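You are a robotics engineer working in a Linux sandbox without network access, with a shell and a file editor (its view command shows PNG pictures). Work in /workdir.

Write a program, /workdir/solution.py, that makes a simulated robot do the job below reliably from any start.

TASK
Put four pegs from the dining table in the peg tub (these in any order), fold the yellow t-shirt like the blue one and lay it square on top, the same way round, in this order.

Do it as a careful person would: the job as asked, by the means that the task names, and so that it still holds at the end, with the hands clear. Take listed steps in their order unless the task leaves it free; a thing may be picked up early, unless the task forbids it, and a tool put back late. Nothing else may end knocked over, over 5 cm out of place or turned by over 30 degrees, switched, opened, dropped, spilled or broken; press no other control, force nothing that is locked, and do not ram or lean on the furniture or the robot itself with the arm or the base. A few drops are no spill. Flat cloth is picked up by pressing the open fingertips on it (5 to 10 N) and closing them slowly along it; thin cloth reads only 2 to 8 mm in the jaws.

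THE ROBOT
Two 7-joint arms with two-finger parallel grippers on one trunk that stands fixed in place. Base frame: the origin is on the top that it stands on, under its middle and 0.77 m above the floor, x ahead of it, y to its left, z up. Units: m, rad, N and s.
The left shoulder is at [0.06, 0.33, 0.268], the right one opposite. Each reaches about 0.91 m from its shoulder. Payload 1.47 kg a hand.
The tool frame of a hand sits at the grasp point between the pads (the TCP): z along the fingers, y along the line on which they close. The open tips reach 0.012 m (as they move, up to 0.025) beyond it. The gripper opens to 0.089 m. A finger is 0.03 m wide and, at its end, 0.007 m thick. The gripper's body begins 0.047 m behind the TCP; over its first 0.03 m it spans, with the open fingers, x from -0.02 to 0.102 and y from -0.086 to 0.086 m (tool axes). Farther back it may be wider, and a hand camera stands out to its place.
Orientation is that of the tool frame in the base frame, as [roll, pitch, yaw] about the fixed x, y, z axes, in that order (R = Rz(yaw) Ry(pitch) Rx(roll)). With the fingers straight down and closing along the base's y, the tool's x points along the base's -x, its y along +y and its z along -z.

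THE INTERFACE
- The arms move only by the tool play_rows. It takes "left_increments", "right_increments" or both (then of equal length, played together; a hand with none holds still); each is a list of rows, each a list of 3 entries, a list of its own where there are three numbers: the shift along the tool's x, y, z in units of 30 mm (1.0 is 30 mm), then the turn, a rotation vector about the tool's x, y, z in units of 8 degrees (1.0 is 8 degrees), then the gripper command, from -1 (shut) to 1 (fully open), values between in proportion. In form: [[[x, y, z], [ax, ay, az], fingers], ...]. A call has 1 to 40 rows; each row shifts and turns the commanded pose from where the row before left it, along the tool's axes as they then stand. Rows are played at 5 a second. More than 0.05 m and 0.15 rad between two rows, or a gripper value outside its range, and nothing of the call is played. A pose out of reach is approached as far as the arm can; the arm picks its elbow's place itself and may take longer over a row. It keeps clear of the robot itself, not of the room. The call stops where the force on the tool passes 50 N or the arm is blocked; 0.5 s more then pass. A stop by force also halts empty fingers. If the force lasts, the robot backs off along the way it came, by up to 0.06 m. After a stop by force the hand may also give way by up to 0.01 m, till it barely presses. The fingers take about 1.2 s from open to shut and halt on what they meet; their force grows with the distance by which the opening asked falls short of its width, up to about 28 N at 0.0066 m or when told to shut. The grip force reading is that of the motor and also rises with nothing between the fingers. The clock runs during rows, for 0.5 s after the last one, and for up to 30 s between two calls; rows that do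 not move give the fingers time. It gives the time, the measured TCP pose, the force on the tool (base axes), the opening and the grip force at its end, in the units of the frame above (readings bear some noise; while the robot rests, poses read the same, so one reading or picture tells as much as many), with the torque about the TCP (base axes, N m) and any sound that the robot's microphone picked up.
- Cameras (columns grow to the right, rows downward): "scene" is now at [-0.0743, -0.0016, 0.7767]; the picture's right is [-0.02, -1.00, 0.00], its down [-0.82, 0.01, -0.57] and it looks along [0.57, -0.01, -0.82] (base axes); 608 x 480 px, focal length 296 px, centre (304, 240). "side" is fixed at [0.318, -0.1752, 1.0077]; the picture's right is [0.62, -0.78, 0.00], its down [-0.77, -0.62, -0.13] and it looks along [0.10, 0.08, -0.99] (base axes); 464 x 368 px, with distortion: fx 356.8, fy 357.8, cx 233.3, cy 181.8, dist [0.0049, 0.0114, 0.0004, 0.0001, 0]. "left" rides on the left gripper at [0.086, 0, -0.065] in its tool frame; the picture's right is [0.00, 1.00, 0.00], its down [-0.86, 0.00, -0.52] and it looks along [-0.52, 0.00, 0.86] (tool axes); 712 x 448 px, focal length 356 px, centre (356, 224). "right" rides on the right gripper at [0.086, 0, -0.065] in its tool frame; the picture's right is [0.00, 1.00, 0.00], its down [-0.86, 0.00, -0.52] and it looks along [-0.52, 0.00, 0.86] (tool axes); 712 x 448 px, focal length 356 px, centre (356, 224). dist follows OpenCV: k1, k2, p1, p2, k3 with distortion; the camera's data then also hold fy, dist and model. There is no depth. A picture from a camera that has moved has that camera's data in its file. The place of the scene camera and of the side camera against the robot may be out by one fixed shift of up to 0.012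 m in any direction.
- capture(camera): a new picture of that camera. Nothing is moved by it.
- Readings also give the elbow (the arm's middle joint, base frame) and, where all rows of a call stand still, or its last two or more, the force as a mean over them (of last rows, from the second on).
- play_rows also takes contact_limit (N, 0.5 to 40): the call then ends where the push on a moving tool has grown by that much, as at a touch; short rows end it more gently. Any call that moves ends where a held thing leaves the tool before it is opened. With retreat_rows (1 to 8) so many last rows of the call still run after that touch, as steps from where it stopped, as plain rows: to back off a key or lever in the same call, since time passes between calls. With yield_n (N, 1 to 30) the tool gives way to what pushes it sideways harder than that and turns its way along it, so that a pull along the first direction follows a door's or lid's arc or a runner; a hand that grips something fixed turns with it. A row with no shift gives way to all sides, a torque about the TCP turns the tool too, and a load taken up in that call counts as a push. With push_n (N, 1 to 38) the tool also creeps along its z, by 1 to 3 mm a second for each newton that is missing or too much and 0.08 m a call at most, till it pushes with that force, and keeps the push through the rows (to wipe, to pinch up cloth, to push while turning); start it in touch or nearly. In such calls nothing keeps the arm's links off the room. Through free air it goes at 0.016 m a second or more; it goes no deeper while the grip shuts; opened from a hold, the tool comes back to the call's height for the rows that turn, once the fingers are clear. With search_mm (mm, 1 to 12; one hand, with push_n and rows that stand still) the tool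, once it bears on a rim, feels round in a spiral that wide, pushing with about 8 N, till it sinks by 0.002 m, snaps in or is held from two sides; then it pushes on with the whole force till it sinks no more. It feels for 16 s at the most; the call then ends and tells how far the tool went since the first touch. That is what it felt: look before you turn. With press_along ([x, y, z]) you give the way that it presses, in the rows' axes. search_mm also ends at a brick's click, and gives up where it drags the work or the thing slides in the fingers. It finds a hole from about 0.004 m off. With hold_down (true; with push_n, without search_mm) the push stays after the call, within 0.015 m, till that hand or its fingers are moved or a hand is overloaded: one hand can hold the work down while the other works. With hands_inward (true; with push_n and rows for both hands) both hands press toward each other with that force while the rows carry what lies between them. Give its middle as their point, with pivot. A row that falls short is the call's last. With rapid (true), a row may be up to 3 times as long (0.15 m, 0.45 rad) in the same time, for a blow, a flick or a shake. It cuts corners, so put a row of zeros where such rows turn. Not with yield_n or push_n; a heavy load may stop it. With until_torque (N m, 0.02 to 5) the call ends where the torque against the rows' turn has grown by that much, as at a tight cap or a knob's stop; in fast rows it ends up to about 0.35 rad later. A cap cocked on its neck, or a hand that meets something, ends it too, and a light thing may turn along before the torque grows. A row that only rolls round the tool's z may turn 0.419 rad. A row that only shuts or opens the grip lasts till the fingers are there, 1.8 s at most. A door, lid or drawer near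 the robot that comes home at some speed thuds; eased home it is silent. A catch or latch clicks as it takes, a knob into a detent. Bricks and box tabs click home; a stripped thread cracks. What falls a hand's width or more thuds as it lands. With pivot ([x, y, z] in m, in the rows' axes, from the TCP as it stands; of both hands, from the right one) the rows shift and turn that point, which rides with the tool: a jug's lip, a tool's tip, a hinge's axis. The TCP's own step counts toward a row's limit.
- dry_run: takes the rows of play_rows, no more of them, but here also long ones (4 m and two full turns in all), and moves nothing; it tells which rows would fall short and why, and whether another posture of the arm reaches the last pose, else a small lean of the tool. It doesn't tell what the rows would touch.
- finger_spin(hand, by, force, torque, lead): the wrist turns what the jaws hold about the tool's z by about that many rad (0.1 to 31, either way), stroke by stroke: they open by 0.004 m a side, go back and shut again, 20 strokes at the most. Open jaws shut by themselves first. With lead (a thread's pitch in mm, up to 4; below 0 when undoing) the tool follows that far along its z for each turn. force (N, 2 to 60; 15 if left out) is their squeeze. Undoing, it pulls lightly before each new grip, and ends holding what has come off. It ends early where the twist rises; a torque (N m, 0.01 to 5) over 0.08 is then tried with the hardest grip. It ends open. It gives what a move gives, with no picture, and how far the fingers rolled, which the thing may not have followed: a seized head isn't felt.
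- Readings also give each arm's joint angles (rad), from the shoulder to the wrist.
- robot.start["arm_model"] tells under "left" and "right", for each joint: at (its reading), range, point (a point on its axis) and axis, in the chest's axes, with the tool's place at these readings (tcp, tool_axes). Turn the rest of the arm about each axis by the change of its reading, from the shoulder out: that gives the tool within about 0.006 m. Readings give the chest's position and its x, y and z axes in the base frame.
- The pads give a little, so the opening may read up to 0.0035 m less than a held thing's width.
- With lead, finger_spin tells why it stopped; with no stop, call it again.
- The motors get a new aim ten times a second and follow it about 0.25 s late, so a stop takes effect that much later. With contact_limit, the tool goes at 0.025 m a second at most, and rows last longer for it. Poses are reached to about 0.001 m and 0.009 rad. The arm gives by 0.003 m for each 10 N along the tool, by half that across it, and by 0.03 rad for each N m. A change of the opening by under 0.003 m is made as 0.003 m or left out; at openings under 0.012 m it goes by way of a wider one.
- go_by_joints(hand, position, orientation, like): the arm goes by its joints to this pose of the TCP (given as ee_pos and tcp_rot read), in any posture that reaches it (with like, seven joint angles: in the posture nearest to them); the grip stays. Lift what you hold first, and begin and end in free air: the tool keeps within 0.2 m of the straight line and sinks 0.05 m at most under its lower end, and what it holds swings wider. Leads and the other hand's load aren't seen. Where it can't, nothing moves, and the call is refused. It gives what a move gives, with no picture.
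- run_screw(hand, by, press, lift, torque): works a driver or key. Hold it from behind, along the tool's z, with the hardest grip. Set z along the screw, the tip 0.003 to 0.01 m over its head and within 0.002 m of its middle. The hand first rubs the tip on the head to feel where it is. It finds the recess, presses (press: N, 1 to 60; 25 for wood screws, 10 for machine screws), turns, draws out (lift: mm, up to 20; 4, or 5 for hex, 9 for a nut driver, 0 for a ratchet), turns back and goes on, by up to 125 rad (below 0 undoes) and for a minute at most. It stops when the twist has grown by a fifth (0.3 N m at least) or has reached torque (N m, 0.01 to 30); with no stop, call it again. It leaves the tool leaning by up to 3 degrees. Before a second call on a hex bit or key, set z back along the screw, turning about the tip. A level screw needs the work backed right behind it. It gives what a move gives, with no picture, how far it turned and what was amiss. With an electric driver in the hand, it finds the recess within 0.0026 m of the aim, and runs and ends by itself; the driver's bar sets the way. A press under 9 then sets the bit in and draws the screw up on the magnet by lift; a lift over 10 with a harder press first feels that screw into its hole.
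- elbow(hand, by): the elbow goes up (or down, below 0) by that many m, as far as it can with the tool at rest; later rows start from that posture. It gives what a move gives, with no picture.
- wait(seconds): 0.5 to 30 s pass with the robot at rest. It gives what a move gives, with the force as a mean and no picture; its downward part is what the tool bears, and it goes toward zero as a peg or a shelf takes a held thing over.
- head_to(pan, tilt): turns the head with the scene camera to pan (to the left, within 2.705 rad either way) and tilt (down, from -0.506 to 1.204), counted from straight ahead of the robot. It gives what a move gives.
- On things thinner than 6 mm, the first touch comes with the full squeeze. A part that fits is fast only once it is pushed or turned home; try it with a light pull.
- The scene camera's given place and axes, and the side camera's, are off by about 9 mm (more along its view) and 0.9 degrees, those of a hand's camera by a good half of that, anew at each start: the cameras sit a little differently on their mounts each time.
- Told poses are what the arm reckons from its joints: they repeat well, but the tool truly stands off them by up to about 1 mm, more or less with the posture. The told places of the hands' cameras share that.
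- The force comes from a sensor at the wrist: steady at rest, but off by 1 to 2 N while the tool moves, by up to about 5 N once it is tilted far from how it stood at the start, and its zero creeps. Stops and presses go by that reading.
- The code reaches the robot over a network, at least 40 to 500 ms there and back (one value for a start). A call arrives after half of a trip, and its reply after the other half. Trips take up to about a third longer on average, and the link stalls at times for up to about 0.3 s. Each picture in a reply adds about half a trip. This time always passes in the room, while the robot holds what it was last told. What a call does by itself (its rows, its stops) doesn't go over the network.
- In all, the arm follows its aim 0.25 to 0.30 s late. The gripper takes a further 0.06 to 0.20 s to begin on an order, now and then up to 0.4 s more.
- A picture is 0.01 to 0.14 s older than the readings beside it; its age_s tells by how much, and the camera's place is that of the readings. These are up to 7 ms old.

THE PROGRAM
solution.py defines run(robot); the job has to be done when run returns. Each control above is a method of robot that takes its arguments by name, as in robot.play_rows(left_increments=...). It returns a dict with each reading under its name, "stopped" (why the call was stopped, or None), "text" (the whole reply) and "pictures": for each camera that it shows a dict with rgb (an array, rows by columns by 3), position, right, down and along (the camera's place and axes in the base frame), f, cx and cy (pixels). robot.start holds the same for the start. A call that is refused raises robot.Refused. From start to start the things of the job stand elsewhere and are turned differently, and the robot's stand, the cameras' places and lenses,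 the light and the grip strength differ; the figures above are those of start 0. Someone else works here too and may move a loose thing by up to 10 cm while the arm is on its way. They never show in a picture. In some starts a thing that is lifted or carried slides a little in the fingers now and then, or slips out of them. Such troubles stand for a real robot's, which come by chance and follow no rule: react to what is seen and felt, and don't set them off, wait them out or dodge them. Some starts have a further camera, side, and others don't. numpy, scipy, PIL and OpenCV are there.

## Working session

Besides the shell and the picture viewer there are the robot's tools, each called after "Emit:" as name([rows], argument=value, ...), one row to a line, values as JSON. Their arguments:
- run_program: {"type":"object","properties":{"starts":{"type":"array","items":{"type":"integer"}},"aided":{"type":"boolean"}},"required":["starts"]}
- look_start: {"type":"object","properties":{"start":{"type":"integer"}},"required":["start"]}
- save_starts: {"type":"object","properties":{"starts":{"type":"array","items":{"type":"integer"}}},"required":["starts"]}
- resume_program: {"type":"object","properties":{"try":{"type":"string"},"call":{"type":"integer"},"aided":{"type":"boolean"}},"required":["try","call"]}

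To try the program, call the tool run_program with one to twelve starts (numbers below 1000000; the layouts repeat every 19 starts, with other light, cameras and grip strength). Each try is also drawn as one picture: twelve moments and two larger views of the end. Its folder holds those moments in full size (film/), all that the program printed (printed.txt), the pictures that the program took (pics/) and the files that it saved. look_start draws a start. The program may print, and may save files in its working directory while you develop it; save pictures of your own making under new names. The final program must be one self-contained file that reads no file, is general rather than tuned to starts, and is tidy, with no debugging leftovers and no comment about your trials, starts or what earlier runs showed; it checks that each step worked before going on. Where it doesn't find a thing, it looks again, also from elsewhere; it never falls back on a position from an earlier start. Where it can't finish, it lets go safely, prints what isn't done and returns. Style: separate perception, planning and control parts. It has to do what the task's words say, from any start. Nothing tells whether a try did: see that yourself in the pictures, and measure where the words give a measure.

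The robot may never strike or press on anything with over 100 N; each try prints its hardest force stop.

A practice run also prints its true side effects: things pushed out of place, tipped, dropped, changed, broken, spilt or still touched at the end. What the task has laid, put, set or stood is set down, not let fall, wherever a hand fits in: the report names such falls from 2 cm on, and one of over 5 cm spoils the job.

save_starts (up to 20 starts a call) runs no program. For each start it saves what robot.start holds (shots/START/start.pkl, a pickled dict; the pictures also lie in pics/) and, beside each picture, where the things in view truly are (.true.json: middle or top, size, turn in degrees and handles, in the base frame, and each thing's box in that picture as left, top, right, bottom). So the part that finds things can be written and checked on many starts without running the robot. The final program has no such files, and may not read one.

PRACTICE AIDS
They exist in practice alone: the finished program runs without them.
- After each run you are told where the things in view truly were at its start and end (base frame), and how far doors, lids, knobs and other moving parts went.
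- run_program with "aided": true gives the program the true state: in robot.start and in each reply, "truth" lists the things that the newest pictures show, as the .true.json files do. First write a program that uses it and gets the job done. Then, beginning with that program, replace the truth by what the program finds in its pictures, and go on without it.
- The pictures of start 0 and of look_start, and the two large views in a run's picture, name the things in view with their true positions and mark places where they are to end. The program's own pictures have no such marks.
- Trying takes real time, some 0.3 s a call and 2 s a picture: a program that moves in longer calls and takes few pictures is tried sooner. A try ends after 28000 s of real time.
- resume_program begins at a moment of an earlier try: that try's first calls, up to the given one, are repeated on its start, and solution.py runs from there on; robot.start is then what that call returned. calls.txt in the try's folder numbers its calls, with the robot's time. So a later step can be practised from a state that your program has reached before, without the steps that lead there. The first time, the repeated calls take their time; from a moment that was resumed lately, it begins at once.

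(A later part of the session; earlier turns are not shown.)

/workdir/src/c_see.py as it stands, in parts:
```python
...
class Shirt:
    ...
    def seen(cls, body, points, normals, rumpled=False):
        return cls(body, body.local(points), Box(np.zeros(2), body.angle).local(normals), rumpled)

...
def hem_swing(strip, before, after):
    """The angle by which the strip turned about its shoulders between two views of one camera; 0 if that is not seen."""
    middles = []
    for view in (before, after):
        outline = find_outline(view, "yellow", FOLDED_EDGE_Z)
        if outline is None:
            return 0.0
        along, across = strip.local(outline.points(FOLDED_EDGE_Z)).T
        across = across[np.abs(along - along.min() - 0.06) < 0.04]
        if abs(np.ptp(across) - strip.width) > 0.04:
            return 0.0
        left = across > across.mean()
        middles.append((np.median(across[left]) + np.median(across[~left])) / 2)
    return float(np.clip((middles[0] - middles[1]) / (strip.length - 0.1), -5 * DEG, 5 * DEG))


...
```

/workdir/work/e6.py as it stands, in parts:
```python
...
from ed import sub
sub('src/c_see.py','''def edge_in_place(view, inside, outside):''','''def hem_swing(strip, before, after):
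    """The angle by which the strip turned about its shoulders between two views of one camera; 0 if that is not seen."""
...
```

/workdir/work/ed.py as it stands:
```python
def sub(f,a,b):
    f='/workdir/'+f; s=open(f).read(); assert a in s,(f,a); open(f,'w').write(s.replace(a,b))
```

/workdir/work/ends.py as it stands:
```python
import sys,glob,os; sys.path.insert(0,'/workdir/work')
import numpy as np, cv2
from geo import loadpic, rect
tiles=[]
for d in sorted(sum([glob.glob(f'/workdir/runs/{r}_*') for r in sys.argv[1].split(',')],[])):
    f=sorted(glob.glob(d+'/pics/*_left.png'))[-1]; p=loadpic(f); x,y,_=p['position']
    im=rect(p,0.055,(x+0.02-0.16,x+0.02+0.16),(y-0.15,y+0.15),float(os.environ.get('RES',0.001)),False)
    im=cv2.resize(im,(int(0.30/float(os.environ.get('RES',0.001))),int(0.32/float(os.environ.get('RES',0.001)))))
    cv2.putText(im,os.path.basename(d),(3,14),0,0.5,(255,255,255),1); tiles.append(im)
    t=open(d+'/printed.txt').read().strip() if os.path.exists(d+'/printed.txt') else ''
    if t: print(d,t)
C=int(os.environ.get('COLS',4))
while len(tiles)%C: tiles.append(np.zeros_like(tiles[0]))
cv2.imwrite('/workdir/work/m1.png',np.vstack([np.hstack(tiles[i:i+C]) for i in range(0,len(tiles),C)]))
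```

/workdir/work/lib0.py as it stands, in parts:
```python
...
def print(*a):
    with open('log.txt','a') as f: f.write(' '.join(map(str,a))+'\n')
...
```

View /workdir/work/m1.png

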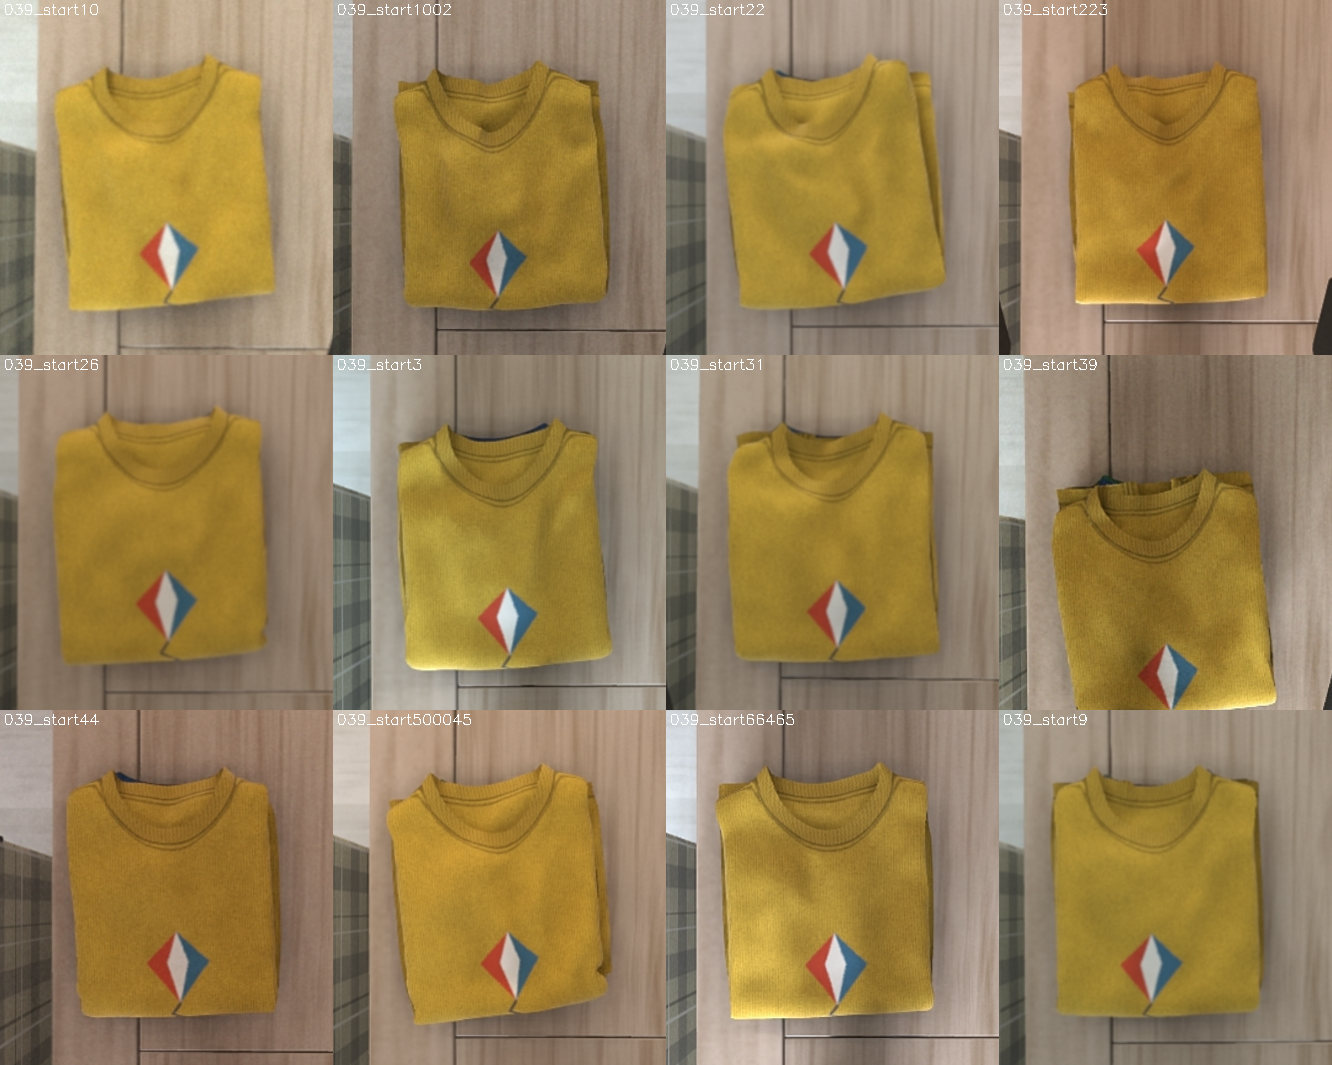

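```bash
cd /workdir; COLS=6 RES=0.0011 python3 work/packs.py '039_*' 0; cp work/m1.png work/m2.png; COLS=6 RES=0.0011 python3 work/packs.py '039_*' -2; python3 -c "
import cv2,numpy as np
cv2.imwrite('work/m1.png',np.vstack([cv2.imread('work/m2.png'),cv2.imread('work/m1.png')]))"; grep -E "STEP|find_folded|truth|TROUBLE" runs/039_start22/log.txt | tail -22 | cut -c1-260
```

```text
    truth {'centre': [0.457, 0.03, 0.002], 'top_z': 0.007, 'own_corners': [[0.226, -0.137, 0.002], [0.226, 0.196, 0.002], [0.572, 0.282, 0.003], [0.572, -0.222, 0.003]], 'lies_open': 1.0, 'neck': [0.66, 0.03, 0.002]}
    truth {'centre': [0.453, 0.0, 0.004], 'top_z': 0.022, 'own_corners': [[0.223, -0.137, 0.002], [0.23, 0.057, 0.012], [0.562, -0.017, 0.02], [0.571, -0.219, 0.002]], 'lies_open': 0.8, 'neck': [0.654, 0.036, 0.002]}
=== STEP fold_side after call 109
    truth {'centre': [0.453, 0.0, 0.004], 'top_z': 0.022, 'own_corners': [[0.223, -0.137, 0.002], [0.23, 0.057, 0.012], [0.562, -0.017, 0.02], [0.571, -0.219, 0.002]], 'lies_open': 0.8, 'neck': [0.654, 0.036, 0.002]}
    truth {'centre': [0.45, 0.029, 0.007], 'top_z': 0.025, 'own_corners': [[0.225, -0.011, 0.01], [0.23, 0.057, 0.012], [0.559, -0.013, 0.016], [0.56, 0.074, 0.019]], 'lies_open': 0.54, 'neck': [0.652, 0.031, 0.002]}
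=== STEP fold_across after call 129
  = find_folded ShirtBox(0.4399,0.0301 a1.3 L0.4442 W0.1841 H0.000)
    truth {'centre': [0.45, 0.029, 0.007], 'top_z': 0.025, 'own_corners': [[0.225, -0.011, 0.01], [0.23, 0.057, 0.012], [0.559, -0.013, 0.016], [0.56, 0.074, 0.019]], 'lies_open': 0.54, 'neck': [0.652, 0.031, 0.002]}
    scenetruth [[0.225, -0.011, 0.01], [0.23, 0.057, 0.012]]
    scenetruth [[0.274, -0.018, 0.01], [0.278, 0.052, 0.012]]
  = find_folded ShirtBox(0.3738,0.0226 a-176.7 L0.2128 W0.1897 H0.000)
    truth {'centre': [0.38, 0.02, 0.013], 'top_z': 0.035, 'own_corners': [[0.28, -0.021, 0.01], [0.281, 0.052, 0.009], [0.361, -0.027, 0.013], [0.389, -0.002, 0.005]], 'lies_open': 0.27, 'neck': [0.281, 0.019, 0.007]}
=== STEP turn_round after call 152
  = find_folded ShirtBox(0.3733,0.0231 a-176.5 L0.2131 W0.1898 H0.000)
    truth {'centre': [0.38, 0.02, 0.013], 'top_z': 0.035, 'own_corners': [[0.28, -0.021, 0.01], [0.281, 0.052, 0.009], [0.361, -0.027, 0.013], [0.389, -0.002, 0.005]], 'lies_open': 0.27, 'neck': [0.281, 0.019, 0.007]}
  = find_folded ShirtBox(0.4239,0.0355 a-1.8 L0.2181 W0.1888 H0.000)
    truth {'centre': [0.417, 0.037, 0.012], 'top_z': 0.033, 'own_corners': [[0.522, 0.069, 0.01], [0.513, -0.005, 0.009], [0.44, 0.084, 0.015], [0.41, 0.059, 0.005]], 'lies_open': 0.27, 'neck': [0.517, 0.032, 0.007]}
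=== STEP lay_on_pile after call 161
  = find_folded ShirtBox(0.4239,0.0355 a-1.7 L0.2180 W0.1889 H0.000)
    truth {'centre': [0.417, 0.037, 0.012], 'top_z': 0.033, 'own_corners': [[0.522, 0.069, 0.01], [0.513, -0.005, 0.009], [0.44, 0.084, 0.015], [0.41, 0.059, 0.005]], 'lies_open': 0.27, 'neck': [0.517, 0.032, 0.007]}
  = find_folded ShirtBox(0.3467,0.3492 a4.9 L0.2258 W0.1937 H0.000)
    truth {'centre': [0.339, 0.349, 0.053], 'top_z': 0.073, 'own_corners': [[0.44, 0.392, 0.048], [0.447, 0.315, 0.048], [0.356, 0.399, 0.055], [0.328, 0.373, 0.047]], 'lies_open': 0.28, 'neck': [0.443, 0.357, 0.045]}
```

View /workdir/work/m1.png

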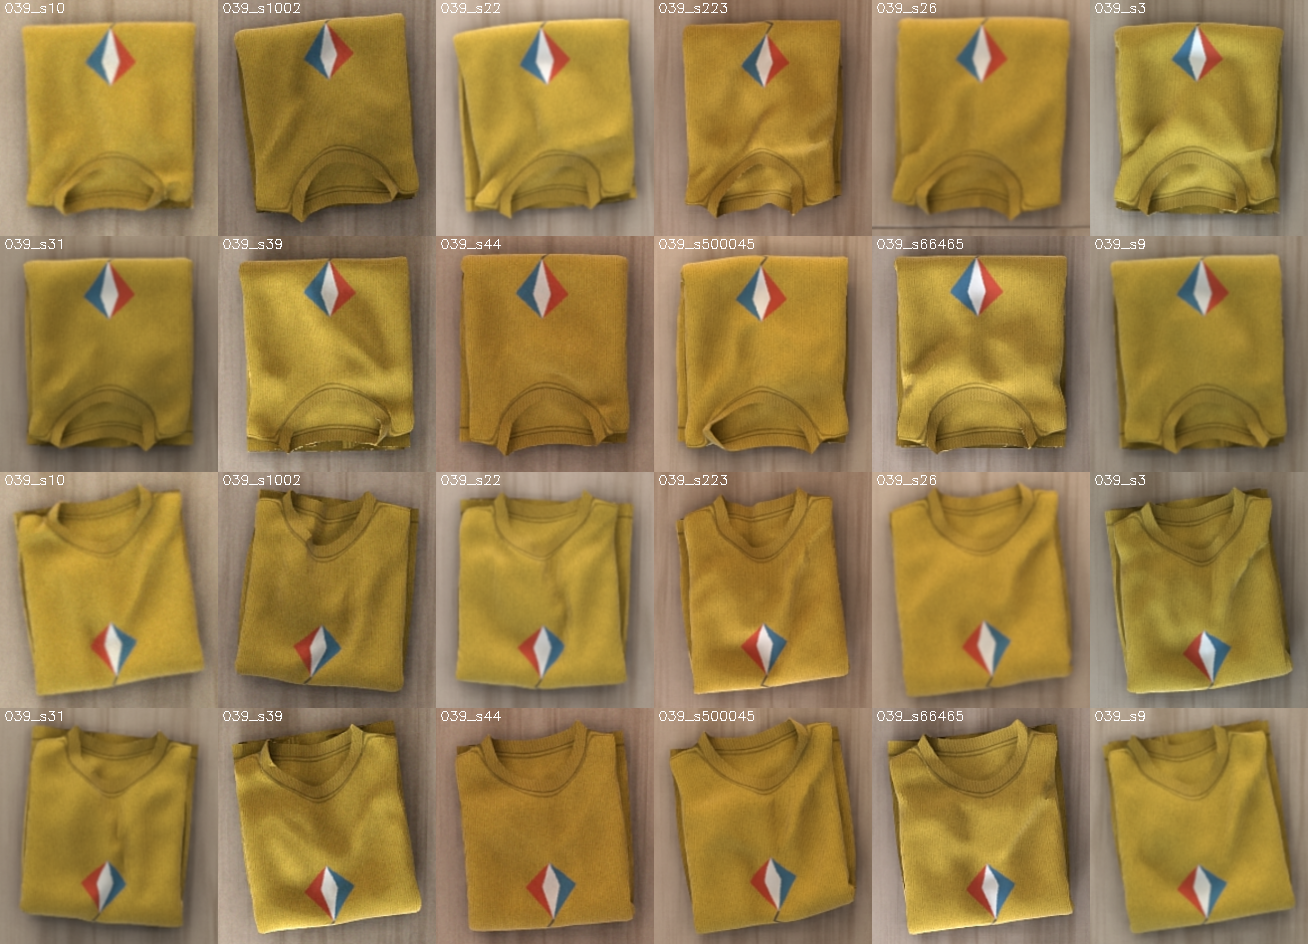

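```bash
cd /workdir; for f in runs/015_start0 runs/027_start2; do echo $f; grep -B4 -A3 -m1 "passed its limit" $f/log.txt | cut -c1-230; done; cat work/z_dev.py | head -90
```

```text
runs/015_start0
#31 approach<pinch<lay_over t=58 w=55 l[0.62  0.273 0.034] F[ 0.  0. -0.] g0.036/0.0 J3,7=0.0,0.0 r[0.296 0.191 0.034] F[ 0.  0. -0.] g0.0284/0.0 J3,7=0.0,1.2
#32 press<pinch<lay_over t=60 w=62 l[0.62  0.273 0.026] F[-0.  1.  3.] g0.036/0.4 J3,7=0.0,0.0 r[0.296 0.191 0.027] F[-1. -1.  5.] g0.0288/0.2 J3,7=0.0,1.2
#33 pinch<lay_over<fold_side t=61 w=72 l[0.62  0.264 0.027] F[0. 0. 1.] g0.0043/6.7 J3,7=0.0,0.0 r[0.297 0.186 0.027] F[ 0. -0.  1.] g0.0/5.2 J3,7=0.0,1.2
   !! stops so far: 1, the hardest at 50 N
   !! stopped in row 4 (right hand): the force on the tool passed its limit at 50 N (the readings are from after the stop); the commanded pose is now the measured one
  TROUBLE in lay_over stopped in row 4 (right hand): the force on the tool passed its limit at 50 N (the readings are from after the stop); the commanded pose is now the measured one
  TROUBLE in fold_side stopped in row 4 (right hand): the force on the tool passed its limit at 50 N (the readings are from after the stop); the commanded pose is now the measured one
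#34 lower<let_go<retry t=63 w=83 l[0.62  0.264 0.027] F[-0. -0.  2.] g0.0043/6.5 J3,7=0.0,0.0
runs/027_start2
#167 capture right picture<lay_over<fold_side
#168 capture left picture<lay_over<fold_side
#169 press<pinch<lay_over t=302 w=504 l[ 0.244 -0.087  0.089] F[-2.  0. -2.] g0.0284/0.0 J3,7=1.8,0.8 r[ 0.398 -0.1    0.081] F[-2. -1. -2.] g0.036/0.0 J3,7=0.2,0.4
   !! stops so far: 1, the hardest at 53 N
   !! stopped in row 4 (right hand): the force on the tool passed its limit at 53 N (the readings are from after the stop) (hand on the other arm); the commanded pose is now the measured one
  TROUBLE in lay_over stopped in row 4 (right hand): the force on the tool passed its limit at 53 N (the readings are from after the stop) (hand on the other arm); the commanded pose is now the measured one
#170 rise<let_go<until_done t=304 w=505 l[ 0.248 -0.087  0.166] F[1. 4. 2.] g0.0284/0.0 J3,7=1.6,0.8 r[ 0.401 -0.1    0.166] F[-0. -3. -1.] g0.036/0.1 J3,7=0.2,0.5
   !! stops so far: 1, the hardest at 53 N


# ================= development hooks (not part of the final file)
import time as _time, pickle as _pickle, base64 as _b64, traceback as _tb, sys as _sys
np.set_printoptions(precision=4, suppress=True, linewidth=200)
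_T0 = _time.time(); _N = [0]; _JOB = [None]
def log(*a):
    with open('log.txt', 'a') as f: f.write(' '.join(map(str, a)).replace('np.float64','').replace('array','') + '\n')
def _fmt(x):
    if isinstance(x, Box): return f"Box({x.centre[0]:.4f},{x.centre[1]:.4f} a{np.degrees(x.angle):.1f} L{x.length:.4f} W{x.width:.4f} H{x.height:.3f})"
    if isinstance(x, Shirt): return 'Shirt'+_fmt(x.body)
    if isinstance(x, (list, tuple)): return '['+', '.join(map(_fmt, x))+']'
    if isinstance(x, (Pose, View, Outline, Lay, Job, Arms, dict)): return type(x).__name__
    if isinstance(x, float): return f'{x:.4f}'
    return str(x)[:120]
class _Spy:
    def __init__(s, robot): s._r = robot; s.start = robot.start; s.Refused = robot.Refused; s.truth = robot.start.get('truth'); s.yellow = None
    def __getattr__(s, name):
        fn = getattr(s._r, name)
        def call(**kw):
            _N[0] += 1
            who = []
            f = _sys._getframe(1)
            while f and len(who) < 3:
                if f.f_code.co_name not in ('wrapped', 'play', 'follow', 'move', '<genexpr>', '<listcomp>'): who.append(f.f_code.co_name)
                f = f.f_back
            try: st = fn(**kw)
            except Exception as e:
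                log(f'#{_N[0]} {name} REFUSED', e); raise
            if name == 'capture':
                s.truth = st.get('truth') or s.truth
                log(f'#{_N[0]} capture {kw["camera"]}', '<'.join(who))
                for t in st.get('truth') or []:
                    if 'yellow' in t['name'] and 'picture' in who and 'pegs' not in ' '.join(who) and 'peg' not in ' '.join(who):
                        s.yellow = t
                        if kw['camera']=='scene': log('    scenetruth', t['own_corners'][:2])
            elif name != 'dry_run':
                hs = [h for h in HANDS if h + '_increments' in kw or kw.get('hand') == h]
                log(f"#{_N[0]} {'<'.join(who)} t={st['clock']:.0f} w={_time.time()-_T0:.0f}", *[f"{h[0]}{np.round(st[h+'_ee_pos'],3)} F{np.round(st[h+'_wrist_force'],0)} g{st[h+'_finger_gap']}/{st[h+'_grip_force']} J3,7={st[h+'_joint angles'][2]:.1f},{st[h+'_joint angles'][6]:.1f}" for h in hs])
                for l in st['text'].split('\n'):
                    if l.strip() and not l.startswith(('clock', 'left_', 'right_', 'chest', 'head pan', 'left joints', 'right joints')): log('   !!', l[:250])
            return st
        return call
def _prof(sh):
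    b=sh.body; al,ac=sh.edge.T; st=np.floor((al/b.length+0.5)*8).clip(0,7)
    return [np.array([1000*(s*ac[st==i]).max(initial=0) for i in range(8)]).round().astype(int) for s in (1,-1)]
def _trace(fn, name):
    def wrapped(*a, **k):
        if name == 'until_done' and a[1].__name__+''.join(map(str,a[2:])) in _SKIP: return
        if name == 'until_done': log(f'=== STEP {a[1].__name__} after call {_N[0]}'); _dump(a[0], a[1].__name__+''.join(map(str,a[2:])))
        try: r = fn(*a, **k)
        except Trouble as e:
            if not hasattr(e,'told'): log('  TROUBLE in', name, e); e.told=1
            raise
        if name in ('find_folded', 'track_shirt', 'find_tub', 'find_pile', 'find_shirt', 'find_pegs', 'loose_pegs', 'slide_for_room', 'hem_swing') or (name=='edge_in_place' and not r): log('  =', name, _fmt(r))
        if name in ('find_folded', 'track_shirt'):
            t = getattr(_JOB[0].robot, 'yellow', None)
            log('    profile', *_prof(r), f'out {r.sticking_out():.3f}')
            if t: log('    truth', {k: v for k, v in t.items() if k not in ('name', 'box', 'corners')})
        return r
    return wrapped
for _n in ('track_shirt', 'find_folded', 'find_tub', 'find_pile', 'find_shirt', 'find_pegs', 'slide_for_room', 'edge_in_place', 'hem_swing'): globals()[_n] = _trace(globals()[_n], _n)
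for _n, _f in list(vars(Job).items()):
    if callable(_f) and not _n.startswith('_') and _n not in ('sweep',):
        _w = _trace(_f, _n); _w.__name__ = _n; setattr(Job, _n, _w)
def _dump(job, name):
    def plain(x):
        if isinstance(x, (Box, Shirt)): return ('@' + type(x).__name__, {k: plain(v) for k, v in vars(x).items()})
        return x
    _pickle.dump({k: plain(v) for k, v in vars(job).items() if k not in ('robot', 'arms')}, open(f'state_{name}.pkl', 'wb'))
def _load(job, text):
    def rich(x):
        if isinstance(x, tuple) and x and isinstance(x[0], str) and x[0].startswith('@'): return globals()[x[0][1:]](**{k: rich(v) for k, v in x[1].items()})
        return x
    for k, v in _pickle.loads(_b64.b64decode(text)).items(): setattr(job, k, rich(v))
_init = Job.__init__
def _job_init(self, robot):
    _init(self, robot); _JOB[0] = self
    if _STATE: _load(self, _STATE)
Job.__init__ = _job_init
def _staged(step):
    def wrapped(job):
        log(f'=== STAGE {step.__name__} after call {_N[0]}'); _dump(job, step.__name__)
        try: return step(job)
        except Trouble as e: log('FAILED', e); raise
        except Exception: log(_tb.format_exc()); raise
    return wrapped
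_run = run
def run(robot):
    key = np.r_[robot.start['left_ee_pos'], robot.start['right_ee_pos']]
```

```bash
cd /workdir; grep -h "pinch<lay_over\|pinch<fold_across" runs/03[3-9]*/log.txt | grep -v "press<" | python3 -c "
import sys,re,numpy as np
R=[]
for l in sys.stdin:
    for m in re.finditer(r'F\[([^\]]*)\] g([\d.]+)/([\d.]+)',l):
        R.append([*map(float,m.group(1).split()),float(m.group(2)),float(m.group(3))])
R=np.array(R); print(len(R)); print(np.percentile(R,[0,1,10,50,90,99,100],axis=0).round(4))
"; ls runs/039_start1002/film
```

```text
221
[[-6.000e+00 -2.000e+00  2.000e+00  0.000e+00  2.300e+00]
 [-3.000e+00 -2.000e+00  4.000e+00  0.000e+00  2.640e+00]
 [-1.000e+00 -1.000e+00  5.000e+00  2.800e-03  5.000e+00]
 [ 0.000e+00  0.000e+00  6.000e+00  4.100e-03  1.800e+01]
 [ 1.000e+00  1.000e+00  8.000e+00  8.400e-03  2.780e+01]
 [ 2.000e+00  2.000e+00  1.300e+01  1.070e-02  2.828e+01]
 [ 2.000e+00  5.000e+00  1.500e+01  1.390e-02  2.830e+01]]
00_0s.png
01_24s.png
02_52s.png
03_76s.png
04_104s.png
05_130s.png
06_174s.png
07_219s.png
08_275s.png
09_344s.png
10_393s.png
11_485s.png
```

```bash
cd /workdir; python3 - <<'E'
import sys; sys.path.insert(0,'work')
from ed import sub
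sub('src/c_see.py','"""The angle by which the strip turned about its shoulders between two views of one camera; 0 if that is not seen."""','"""The strip\'s turn about its shoulders between two views of one camera; 0 if its hem is hidden."""')
E
python3 work/build.py final; cp solution.py work/final_040.py; rm -rf work/src_v5; cp -r src work/src_v5; grep -n -B3 "^def find_tub" solution.py; grep -nE "open\(|truth|pickle|log\(" solution.py; python3 -m pyflakes solution.py 2>&1 | head
```

```text
1320 lines
long lines []
254-
255-
256-
257:def find_tub(view):
448:    light = cv2.GaussianBlur(view.from_above(np.log(view.value + 0.02), box.point(along, across, z)), (0, 0), 1.5)
python3.13: No module named pyflakes
```

Emit:
run_program(starts=[912349,271766,510122,349915,228620,486833,200637,91469,174692,771337,770752,555806])

```text
start 912349: the program ran to its end; ended at 375 s after 208 calls; force stops 0; side effects: none; picture: runs/040_start912349/film.png
truly, at the start (base frame, m): peg middle [0.663, -0.365, 0.008], turned -154.0 degrees; line tub top [0.419, -0.264, 0.004], turned 95.0 degrees; peg middle [0.462, -0.404, 0.008], turned 94.0 degrees; peg middle [0.577, -0.382, 0.008], turned -44.0 degrees; peg middle [0.224, -0.116, 0.008], turned -85.0 degrees; yellow t-shirt middle [0.507, -0.02, 0.002], its own corners (two of the hem, then the upper outer ends) [[0.276, -0.186, 0.002], [0.275, 0.147, 0.002], [0.622, 0.233, 0.003], [0.622, -0.272, 0.003]], the middle of its top edge [0.71, -0.02, 0.002], 100% lying open; peg tub middle [0.419, -0.264, 0.028], turned 95.0 degrees; folded blue t-shirt middle [0.41, 0.281, 0.031], turned -88.0 degrees; folded green t-shirt middle [0.416, 0.287, 0.01], turned -90.0 degrees
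truly, at the end (base frame, m): peg middle [0.438, -0.263, 0.012], turned 93.0 degrees; line tub top [0.419, -0.264, 0.004], turned 95.0 degrees; peg middle [0.401, -0.267, 0.012], turned -85.0 degrees; peg middle [0.419, -0.244, 0.028], turned -177.0 degrees; peg middle [0.422, -0.282, 0.028], turned -176.0 degrees; yellow t-shirt middle [0.401, 0.285, 0.053], its own corners (two of the hem, then the upper outer ends) [[0.498, 0.329, 0.05], [0.502, 0.261, 0.049], [0.423, 0.338, 0.058], [0.383, 0.32, 0.049]], the middle of its top edge [0.507, 0.292, 0.043], 27% lying open; folded blue t-shirt middle [0.411, 0.281, 0.031], turned -88.0 degrees; folded green t-shirt middle [0.416, 0.287, 0.01], turned -90.0 degrees; peg tub middle [0.419, -0.264, 0.028], turned 95.0 degrees

start 271766: the program ran to its end; ended at 357 s after 216 calls; force stops 0; side effects: none; picture: runs/040_start271766/film.png
truly, at the start (base frame, m): peg middle [0.337, -0.357, 0.008], turned 90.0 degrees; line tub top [0.305, -0.203, 0.004], turned 92.0 degrees; peg middle [0.431, -0.265, 0.008], turned 107.0 degrees; peg middle [0.159, -0.089, 0.008], turned 63.0 degrees; peg middle [0.626, -0.257, 0.008], turned -109.0 degrees; yellow t-shirt middle [0.457, 0.03, 0.002], its own corners (two of the hem, then the upper outer ends) [[0.226, -0.137, 0.002], [0.226, 0.196, 0.002], [0.572, 0.282, 0.003], [0.572, -0.222, 0.003]], the middle of its top edge [0.66, 0.03, 0.002], 100% lying open; peg tub middle [0.305, -0.203, 0.028], turned 92.0 degrees; folded blue t-shirt middle [0.357, 0.336, 0.031], turned -87.0 degrees; folded green t-shirt middle [0.362, 0.342, 0.01], turned -90.0 degrees
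truly, at the end (base frame, m): peg middle [0.326, -0.202, 0.012], turned -86.0 degrees; line tub top [0.306, -0.204, 0.004], turned 92.0 degrees; peg middle [0.289, -0.205, 0.012], turned -87.0 degrees; peg middle [0.304, -0.183, 0.028], turned 5.0 degrees; peg middle [0.307, -0.221, 0.028], turned -178.0 degrees; yellow t-shirt middle [0.348, 0.341, 0.053], its own corners (two of the hem, then the upper outer ends) [[0.446, 0.367, 0.051], [0.454, 0.323, 0.05], [0.365, 0.393, 0.062], [0.333, 0.392, 0.05]], the middle of its top edge [0.458, 0.339, 0.048], 26% lying open; folded blue t-shirt middle [0.357, 0.336, 0.031], turned -87.0 degrees; folded green t-shirt middle [0.362, 0.342, 0.01], turned -90.0 degrees; peg tub middle [0.306, -0.204, 0.028], turned 92.0 degrees

start 510122: the program ran to its end; ended at 355 s after 206 calls; force stops 0; side effects: none; picture: runs/040_start510122/film.png
truly, at the start (base frame, m): peg middle [0.471, -0.251, 0.008], turned -44.0 degrees; line tub top [0.339, -0.214, 0.004], turned 100.0 degrees; peg middle [0.43, -0.351, 0.008], turned 97.0 degrees; peg middle [0.51, -0.364, 0.008], turned -84.0 degrees; peg middle [0.361, -0.344, 0.008], turned 85.0 degrees; yellow t-shirt middle [0.457, 0.03, 0.002], its own corners (two of the hem, then the upper outer ends) [[0.226, -0.136, 0.002], [0.225, 0.197, 0.002], [0.572, 0.283, 0.003], [0.572, -0.222, 0.003]], the middle of its top edge [0.66, 0.03, 0.002], 100% lying open; peg tub middle [0.339, -0.214, 0.028], turned 100.0 degrees
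truly, at the end (base frame, m): peg middle [0.358, -0.213, 0.012], turned -80.0 degrees; line tub top [0.339, -0.214, 0.004], turned 100.0 degrees; peg middle [0.32, -0.219, 0.012], turned 102.0 degrees; peg middle [0.332, -0.194, 0.028], turned 13.0 degrees; peg middle [0.341, -0.231, 0.028], turned 11.0 degrees; yellow t-shirt middle [0.361, 0.35, 0.052], its own corners (two of the hem, then the upper outer ends) [[0.463, 0.39, 0.048], [0.464, 0.336, 0.051], [0.382, 0.4, 0.057], [0.371, 0.338, 0.046]], the middle of its top edge [0.466, 0.356, 0.046], 27% lying open; folded blue t-shirt middle [0.368, 0.346, 0.031], turned -86.0 degrees; folded green t-shirt middle [0.373, 0.352, 0.01], turned -89.0 degrees; peg tub middle [0.339, -0.214, 0.028], turned 100.0 degrees

start 349915: the program ran to its end; ended at 350 s after 206 calls; force stops 0; side effects: none; picture: runs/040_start349915/film.png
truly, at the start (base frame, m): peg middle [0.34, -0.361, 0.008], turned 81.0 degrees; line tub top [0.369, -0.206, 0.004], turned 89.0 degrees; peg middle [0.616, -0.24, 0.008], turned -162.0 degrees; peg middle [0.386, -0.319, 0.008], turned 89.0 degrees; peg middle [0.509, -0.279, 0.008], turned -164.0 degrees; yellow t-shirt middle [0.457, 0.03, 0.002], its own corners (two of the hem, then the upper outer ends) [[0.226, -0.136, 0.002], [0.225, 0.197, 0.002], [0.572, 0.283, 0.003], [0.572, -0.222, 0.003]], the middle of its top edge [0.66, 0.03, 0.002], 100% lying open; peg tub middle [0.369, -0.206, 0.028], turned 89.0 degrees; folded blue t-shirt middle [0.345, 0.346, 0.031], turned -88.0 degrees
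truly, at the end (base frame, m): peg middle [0.392, -0.206, 0.012], turned 86.0 degrees; line tub top [0.37, -0.205, 0.004], turned 89.0 degrees; peg middle [0.355, -0.205, 0.012], turned -91.0 degrees; peg middle [0.37, -0.185, 0.028], turned 0.0 degrees; peg middle [0.369, -0.223, 0.028], turned 180.0 degrees; yellow t-shirt middle [0.333, 0.347, 0.053], its own corners (two of the hem, then the upper outer ends) [[0.434, 0.39, 0.048], [0.435, 0.319, 0.052], [0.35, 0.4, 0.055], [0.326, 0.361, 0.047]], the middle of its top edge [0.439, 0.369, 0.047], 28% lying open; folded blue t-shirt middle [0.346, 0.346, 0.031], turned -88.0 degrees; folded green t-shirt middle [0.351, 0.352, 0.01], turned -90.0 degrees; peg tub middle [0.37, -0.205, 0.028], turned 89.0 degrees

start 228620: the program ran to its end; ended at 386 s after 206 calls; force stops 0; side effects: none; picture: runs/040_start228620/film.png
truly, at the start (base frame, m): peg middle [0.329, -0.363, 0.008], turned 82.0 degrees; line tub top [0.317, -0.219, 0.004], turned 95.0 degrees; peg middle [0.559, -0.317, 0.008], turned 135.0 degrees; peg middle [0.647, -0.243, 0.008], turned 178.0 degrees; peg middle [0.478, -0.265, 0.008], turned -65.0 degrees; yellow t-shirt middle [0.457, 0.03, 0.002], its own corners (two of the hem, then the upper outer ends) [[0.226, -0.136, 0.002], [0.225, 0.197, 0.002], [0.572, 0.283, 0.003], [0.572, -0.222, 0.003]], the middle of its top edge [0.66, 0.03, 0.002], 100% lying open; peg tub middle [0.317, -0.219, 0.028], turned 95.0 degrees
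truly, at the end (base frame, m): peg middle [0.339, -0.215, 0.012], turned -81.0 degrees; line tub top [0.317, -0.219, 0.004], turned 96.0 degrees; peg middle [0.301, -0.22, 0.012], turned 95.0 degrees; peg middle [0.317, -0.199, 0.028], turned 7.0 degrees; peg middle [0.32, -0.236, 0.028], turned -174.0 degrees; yellow t-shirt middle [0.333, 0.34, 0.052], its own corners (two of the hem, then the upper outer ends) [[0.437, 0.378, 0.052], [0.43, 0.305, 0.052], [0.351, 0.382, 0.055], [0.346, 0.31, 0.05]], the middle of its top edge [0.441, 0.342, 0.052], 28% lying open; folded blue t-shirt middle [0.346, 0.337, 0.031], turned -90.0 degrees; folded green t-shirt middle [0.351, 0.343, 0.01], turned -92.0 degrees; peg tub middle [0.317, -0.219, 0.028], turned 96.0 degrees

start 486833: the program ran to its end; ended at 440 s after 206 calls; force stops 0; side effects: none; picture: runs/040_start486833/film.png
truly, at the start (base frame, m): peg middle [0.537, -0.248, 0.008], turned -93.0 degrees; line tub top [0.402, -0.213, 0.004], turned 99.0 degrees; peg middle [0.487, -0.35, 0.008], turned 61.0 degrees; peg middle [0.691, -0.375, 0.008], turned -19.0 degrees; peg middle [0.272, -0.227, 0.008], turned 45.0 degrees; yellow t-shirt middle [0.507, 0.03, 0.002], its own corners (two of the hem, then the upper outer ends) [[0.276, -0.137, 0.002], [0.276, 0.196, 0.002], [0.622, 0.282, 0.003], [0.622, -0.222, 0.003]], the middle of its top edge [0.71, 0.03, 0.002], 100% lying open; folded blue t-shirt middle [0.393, 0.325, 0.031], turned -89.0 degrees; peg tub middle [0.402, -0.213, 0.028], turned 99.0 degrees; folded green t-shirt middle [0.398, 0.332, 0.01], turned -91.0 degrees
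truly, at the end (base frame, m): peg middle [0.424, -0.21, 0.012], turned 98.0 degrees; line tub top [0.402, -0.213, 0.004], turned 99.0 degrees; peg middle [0.385, -0.218, 0.012], turned -80.0 degrees; peg middle [0.398, -0.194, 0.028], turned 9.0 degrees; peg middle [0.405, -0.232, 0.028], turned 10.0 degrees; yellow t-shirt middle [0.379, 0.33, 0.053], its own corners (two of the hem, then the upper outer ends) [[0.48, 0.367, 0.05], [0.484, 0.298, 0.052], [0.402, 0.381, 0.061], [0.364, 0.368, 0.051]], the middle of its top edge [0.488, 0.33, 0.05], 28% lying open; folded blue t-shirt middle [0.393, 0.325, 0.031], turned -89.0 degrees; folded green t-shirt middle [0.398, 0.332, 0.01], turned -91.0 degrees; peg tub middle [0.402, -0.213, 0.028], turned 99.0 degrees

start 200637: the program ran to its end; ended at 425 s after 206 calls; force stops 0; side effects: none; picture: runs/040_start200637/film.png
truly, at the start (base frame, m): peg middle [0.387, -0.339, 0.008], turned 91.0 degrees; line tub top [0.58, -0.319, 0.004], turned -79.0 degrees; peg middle [0.312, -0.24, 0.008], turned 99.0 degrees; peg middle [0.431, -0.212, 0.008], turned 99.0 degrees; peg middle [0.442, -0.358, 0.008], turned 79.0 degrees; yellow t-shirt middle [0.457, 0.03, 0.002], its own corners (two of the hem, then the upper outer ends) [[0.226, -0.136, 0.002], [0.225, 0.197, 0.002], [0.572, 0.283, 0.003], [0.572, -0.222, 0.003]], the middle of its top edge [0.66, 0.03, 0.002], 100% lying open; peg tub middle [0.58, -0.319, 0.028], turned -79.0 degrees
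truly, at the end (base frame, m): peg middle [0.601, -0.314, 0.012], turned -77.0 degrees; line tub top [0.58, -0.319, 0.004], turned -79.0 degrees; peg middle [0.563, -0.322, 0.012], turned 101.0 degrees; peg middle [0.576, -0.299, 0.028], turned 11.0 degrees; peg middle [0.583, -0.337, 0.028], turned 12.0 degrees; yellow t-shirt middle [0.357, 0.354, 0.052], its own corners (two of the hem, then the upper outer ends) [[0.457, 0.392, 0.046], [0.46, 0.319, 0.049], [0.376, 0.4, 0.055], [0.378, 0.346, 0.047]], the middle of its top edge [0.462, 0.369, 0.044], 28% lying open; folded blue t-shirt middle [0.369, 0.354, 0.031], turned -90.0 degrees; folded green t-shirt middle [0.374, 0.36, 0.01], turned -92.0 degrees; peg tub middle [0.58, -0.319, 0.028], turned -79.0 degrees

start 91469: the program ran to its end; ended at 393 s after 205 calls; force stops 0; side effects: none; picture: runs/040_start91469/film.png
truly, at the start (base frame, m): peg middle [0.575, -0.259, 0.008], turned 178.0 degrees; line tub top [0.354, -0.204, 0.004], turned 97.0 degrees; peg middle [0.25, -0.251, 0.008], turned 80.0 degrees; peg middle [0.41, -0.323, 0.008], turned 108.0 degrees; peg middle [0.49, -0.317, 0.008], turned -12.0 degrees; yellow t-shirt middle [0.457, 0.03, 0.002], its own corners (two of the hem, then the upper outer ends) [[0.226, -0.136, 0.002], [0.225, 0.197, 0.002], [0.572, 0.283, 0.003], [0.572, -0.222, 0.003]], the middle of its top edge [0.66, 0.03, 0.002], 100% lying open; peg tub middle [0.354, -0.204, 0.028], turned 97.0 degrees
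truly, at the end (base frame, m): peg middle [0.374, -0.201, 0.012], turned -82.0 degrees; line tub top [0.354, -0.204, 0.004], turned 97.0 degrees; peg middle [0.337, -0.207, 0.012], turned -82.0 degrees; peg middle [0.351, -0.186, 0.028], turned 6.0 degrees; peg middle [0.355, -0.222, 0.028], turned 7.0 degrees; yellow t-shirt middle [0.333, 0.35, 0.053], its own corners (two of the hem, then the upper outer ends) [[0.44, 0.384, 0.051], [0.436, 0.322, 0.051], [0.353, 0.394, 0.06], [0.322, 0.383, 0.05]], the middle of its top edge [0.436, 0.357, 0.049], 28% lying open; folded blue t-shirt middle [0.349, 0.345, 0.031], turned -87.0 degrees; folded green t-shirt middle [0.353, 0.351, 0.01], turned -90.0 degrees; peg tub middle [0.354, -0.204, 0.028], turned 97.0 degrees

start 174692: the program ran to its end; ended at 438 s after 215 calls; force stops 0; side effects: none; picture: runs/040_start174692/film.png
truly, at the start (base frame, m): peg middle [0.65, -0.295, 0.008], turned 179.0 degrees; line tub top [0.291, -0.211, 0.004], turned 103.0 degrees; peg middle [0.616, -0.349, 0.008], turned -171.0 degrees; peg middle [0.404, -0.235, 0.008], turned 92.0 degrees; peg middle [0.467, -0.303, 0.008], turned -71.0 degrees; yellow t-shirt middle [0.457, 0.03, 0.002], its own corners (two of the hem, then the upper outer ends) [[0.226, -0.136, 0.002], [0.225, 0.197, 0.002], [0.572, 0.283, 0.003], [0.572, -0.222, 0.003]], the middle of its top edge [0.66, 0.03, 0.002], 100% lying open; peg tub middle [0.291, -0.211, 0.028], turned 103.0 degrees; folded blue t-shirt middle [0.364, 0.357, 0.031], turned -90.0 degrees; folded green t-shirt middle [0.37, 0.363, 0.01], turned -93.0 degrees
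truly, at the end (base frame, m): peg middle [0.313, -0.208, 0.012], turned -75.0 degrees; line tub top [0.291, -0.211, 0.004], turned 103.0 degrees; peg middle [0.274, -0.216, 0.012], turned -77.0 degrees; peg middle [0.288, -0.19, 0.028], turned 16.0 degrees; peg middle [0.296, -0.227, 0.028], turned 13.0 degrees; yellow t-shirt middle [0.353, 0.361, 0.053], its own corners (two of the hem, then the upper outer ends) [[0.463, 0.387, 0.052], [0.458, 0.32, 0.051], [0.367, 0.413, 0.063], [0.352, 0.408, 0.051]], the middle of its top edge [0.458, 0.357, 0.05], 27% lying open; folded blue t-shirt middle [0.365, 0.357, 0.031], turned -90.0 degrees; folded green t-shirt middle [0.37, 0.363, 0.01], turned -93.0 degrees; peg tub middle [0.291, -0.211, 0.028], turned 103.0 degrees

start 771337: the program ran to its end; ended at 403 s after 215 calls; force stops 0; side effects: none; picture: runs/040_start771337/film.png
truly, at the start (base frame, m): peg middle [0.564, -0.418, 0.008], turned 38.0 degrees; line tub top [0.259, -0.267, 0.004], turned 84.0 degrees; peg middle [0.431, -0.351, 0.008], turned 70.0 degrees; peg middle [0.374, -0.306, 0.008], turned 104.0 degrees; peg middle [0.559, -0.323, 0.008], turned 179.0 degrees; yellow t-shirt middle [0.407, -0.02, 0.002], its own corners (two of the hem, then the upper outer ends) [[0.176, -0.186, 0.002], [0.175, 0.147, 0.002], [0.522, 0.233, 0.003], [0.522, -0.272, 0.003]], the middle of its top edge [0.61, -0.02, 0.002], 100% lying open; peg tub middle [0.259, -0.267, 0.028], turned 84.0 degrees; folded blue t-shirt middle [0.293, 0.275, 0.031], turned -89.0 degrees
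truly, at the end (base frame, m): peg middle [0.285, -0.271, 0.012], turned 82.0 degrees; line tub top [0.261, -0.268, 0.004], turned 84.0 degrees; peg middle [0.243, -0.266, 0.012], turned -94.0 degrees; peg middle [0.264, -0.247, 0.028], turned 174.0 degrees; peg middle [0.258, -0.285, 0.028], turned -4.0 degrees; yellow t-shirt middle [0.281, 0.276, 0.053], its own corners (two of the hem, then the upper outer ends) [[0.386, 0.305, 0.052], [0.388, 0.252, 0.052], [0.299, 0.324, 0.059], [0.278, 0.319, 0.05]], the middle of its top edge [0.386, 0.284, 0.05], 27% lying open; folded blue t-shirt middle [0.293, 0.276, 0.031], turned -89.0 degrees; folded green t-shirt middle [0.298, 0.282, 0.01], turned -91.0 degrees; peg tub middle [0.261, -0.268, 0.028], turned 84.0 degrees

start 770752: the program ran to its end; ended at 438 s after 206 calls; force stops 0; side effects: none; picture: runs/040_start770752/film.png
truly, at the start (base frame, m): peg middle [0.56, -0.365, 0.008], turned 172.0 degrees; line tub top [0.44, -0.253, 0.004], turned 96.0 degrees; peg middle [0.706, -0.301, 0.008], turned -42.0 degrees; peg middle [0.612, -0.304, 0.008], turned -14.0 degrees; peg middle [0.213, -0.086, 0.008], turned 73.0 degrees; yellow t-shirt middle [0.507, -0.02, 0.002], its own corners (two of the hem, then the upper outer ends) [[0.276, -0.187, 0.002], [0.276, 0.146, 0.002], [0.622, 0.232, 0.003], [0.622, -0.272, 0.003]], the middle of its top edge [0.71, -0.02, 0.002], 100% lying open; folded blue t-shirt middle [0.393, 0.275, 0.031], turned -89.0 degrees; peg tub middle [0.44, -0.253, 0.028], turned 96.0 degrees; folded green t-shirt middle [0.398, 0.282, 0.01], turned -91.0 degrees
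truly, at the end (base frame, m): peg middle [0.463, -0.252, 0.012], turned 94.0 degrees; line tub top [0.44, -0.252, 0.004], turned 96.0 degrees; peg middle [0.424, -0.257, 0.012], turned -84.0 degrees; peg middle [0.438, -0.231, 0.028], turned 9.0 degrees; peg middle [0.441, -0.269, 0.028], turned 7.0 degrees; yellow t-shirt middle [0.378, 0.276, 0.052], its own corners (two of the hem, then the upper outer ends) [[0.478, 0.322, 0.049], [0.484, 0.241, 0.05], [0.393, 0.321, 0.063], [0.36, 0.326, 0.051]], the middle of its top edge [0.486, 0.276, 0.047], 29% lying open; folded blue t-shirt middle [0.394, 0.275, 0.031], turned -89.0 degrees; folded green t-shirt middle [0.399, 0.282, 0.01], turned -91.0 degrees; peg tub middle [0.44, -0.252, 0.028], turned 96.0 degrees

start 555806: the program ran to its end; ended at 370 s after 208 calls; force stops 0; side effects: none; picture: runs/040_start555806/film.png
truly, at the start (base frame, m): peg middle [0.618, -0.384, 0.008], turned -27.0 degrees; line tub top [0.291, -0.269, 0.004], turned 95.0 degrees; peg middle [0.384, -0.393, 0.008], turned 78.0 degrees; peg middle [0.519, -0.305, 0.008], turned 58.0 degrees; peg middle [0.7, -0.289, 0.008], turned 9.0 degrees; yellow t-shirt middle [0.507, -0.02, 0.002], its own corners (two of the hem, then the upper outer ends) [[0.276, -0.186, 0.002], [0.275, 0.147, 0.002], [0.622, 0.233, 0.003], [0.622, -0.272, 0.003]], the middle of its top edge [0.71, -0.02, 0.002], 100% lying open; peg tub middle [0.291, -0.269, 0.028], turned 95.0 degrees; folded blue t-shirt middle [0.393, 0.275, 0.031], turned -89.0 degrees; folded green t-shirt middle [0.398, 0.282, 0.01], turned -91.0 degrees
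truly, at the end (base frame, m): peg middle [0.311, -0.268, 0.012], turned 94.0 degrees; line tub top [0.292, -0.27, 0.004], turned 95.0 degrees; peg middle [0.276, -0.271, 0.012], turned 93.0 degrees; peg middle [0.293, -0.25, 0.028], turned 6.0 degrees; peg middle [0.295, -0.288, 0.028], turned 5.0 degrees; yellow t-shirt middle [0.379, 0.28, 0.053], its own corners (two of the hem, then the upper outer ends) [[0.475, 0.317, 0.051], [0.476, 0.254, 0.05], [0.399, 0.323, 0.056], [0.383, 0.309, 0.05]], the middle of its top edge [0.485, 0.279, 0.043], 27% lying open; folded blue t-shirt middle [0.393, 0.275, 0.031], turned -89.0 degrees; peg tub middle [0.292, -0.27, 0.028], turned 95.0 degrees; folded green t-shirt middle [0.398, 0.282, 0.01], turned -91.0 degrees
```

```bash
cd /workdir; RES=0.0009 COLS=4 python3 work/ends.py 040; python3 work/measure.py 040 "912349:0.411,0.281,-88 271766:0.357,0.336,-87 510122:0.368,0.346,-86 349915:0.346,0.346,-88 228620:0.346,0.337,-90 486833:0.393,0.325,-89 200637:0.369,0.354,-90 91469:0.349,0.345,-87 174692:0.365,0.357,-90 771337:0.293,0.276,-89 770752:0.394,0.275,-89 555806:0.393,0.275,-89"
```

```text
 174692 size 0.223x0.184 off -3,+2 mm turn -0.6 far -6 near +0 corners 4 out 3 creased False | seen blue 0.219x0.177 off [-3. -0.] +0.1
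 200637 size 0.222x0.185 off -3,+1 mm turn +3.4 far -6 near +1 corners 8 out 2 creased False | seen blue 0.218x0.175 off [-4.  1.] +1.0
 228620 size 0.226x0.191 off -4,+1 mm turn +0.8 far -5 near -2 corners 5 out 5 creased False | seen blue 0.219x0.177 off [-3.  0.] +1.1
 271766 size 0.225x0.178 off +1,+3 mm turn -0.3 far -1 near +3 corners 4 out 2 creased False | seen blue 0.218x0.177 off [-3.  0.] +0.2
 349915 size 0.225x0.186 off -3,+1 mm turn +3.3 far -5 near -2 corners 9 out 1 creased False | seen blue 0.217x0.175 off [-4.  2.] +1.5
 486833 size 0.222x0.183 off -3,+4 mm turn +0.8 far -7 near -0 corners 5 out 1 creased False | seen blue 0.219x0.176 off [-4.  2.] +1.2
 510122 size 0.220x0.184 off +0,+3 mm turn +0.6 far -4 near +5 corners 4 out 2 creased False | seen blue 0.217x0.175 off [-2. -0.] +0.3
 555806 size 0.220x0.186 off -5,+3 mm turn +1.3 far -10 near -1 corners 8 out 1 creased False | seen blue 0.218x0.176 off [-2. -0.] +1.0
 770752 size 0.222x0.191 off -4,-0 mm turn +3.2 far -8 near -0 corners 9 out 3 creased False | seen blue 0.219x0.178 off [-3.  1.] +0.9
 771337 size 0.222x0.180 off -2,-2 mm turn +2.8 far -5 near +1 corners 7 out 4 creased False | seen blue 0.218x0.176 off [-2. -0.] +1.0
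 912349 size 0.220x0.186 off -2,+2 mm turn +2.8 far -6 near +3 corners 8 out 1 creased False | seen blue 0.217x0.175 off [-3. -0.] +1.1
  91469 size 0.221x0.182 off -8,+6 mm turn -1.9 far -12 near -4 corners 11 out 3 creased False | seen blue 0.219x0.176 off [-3.  1.] +0.7
```

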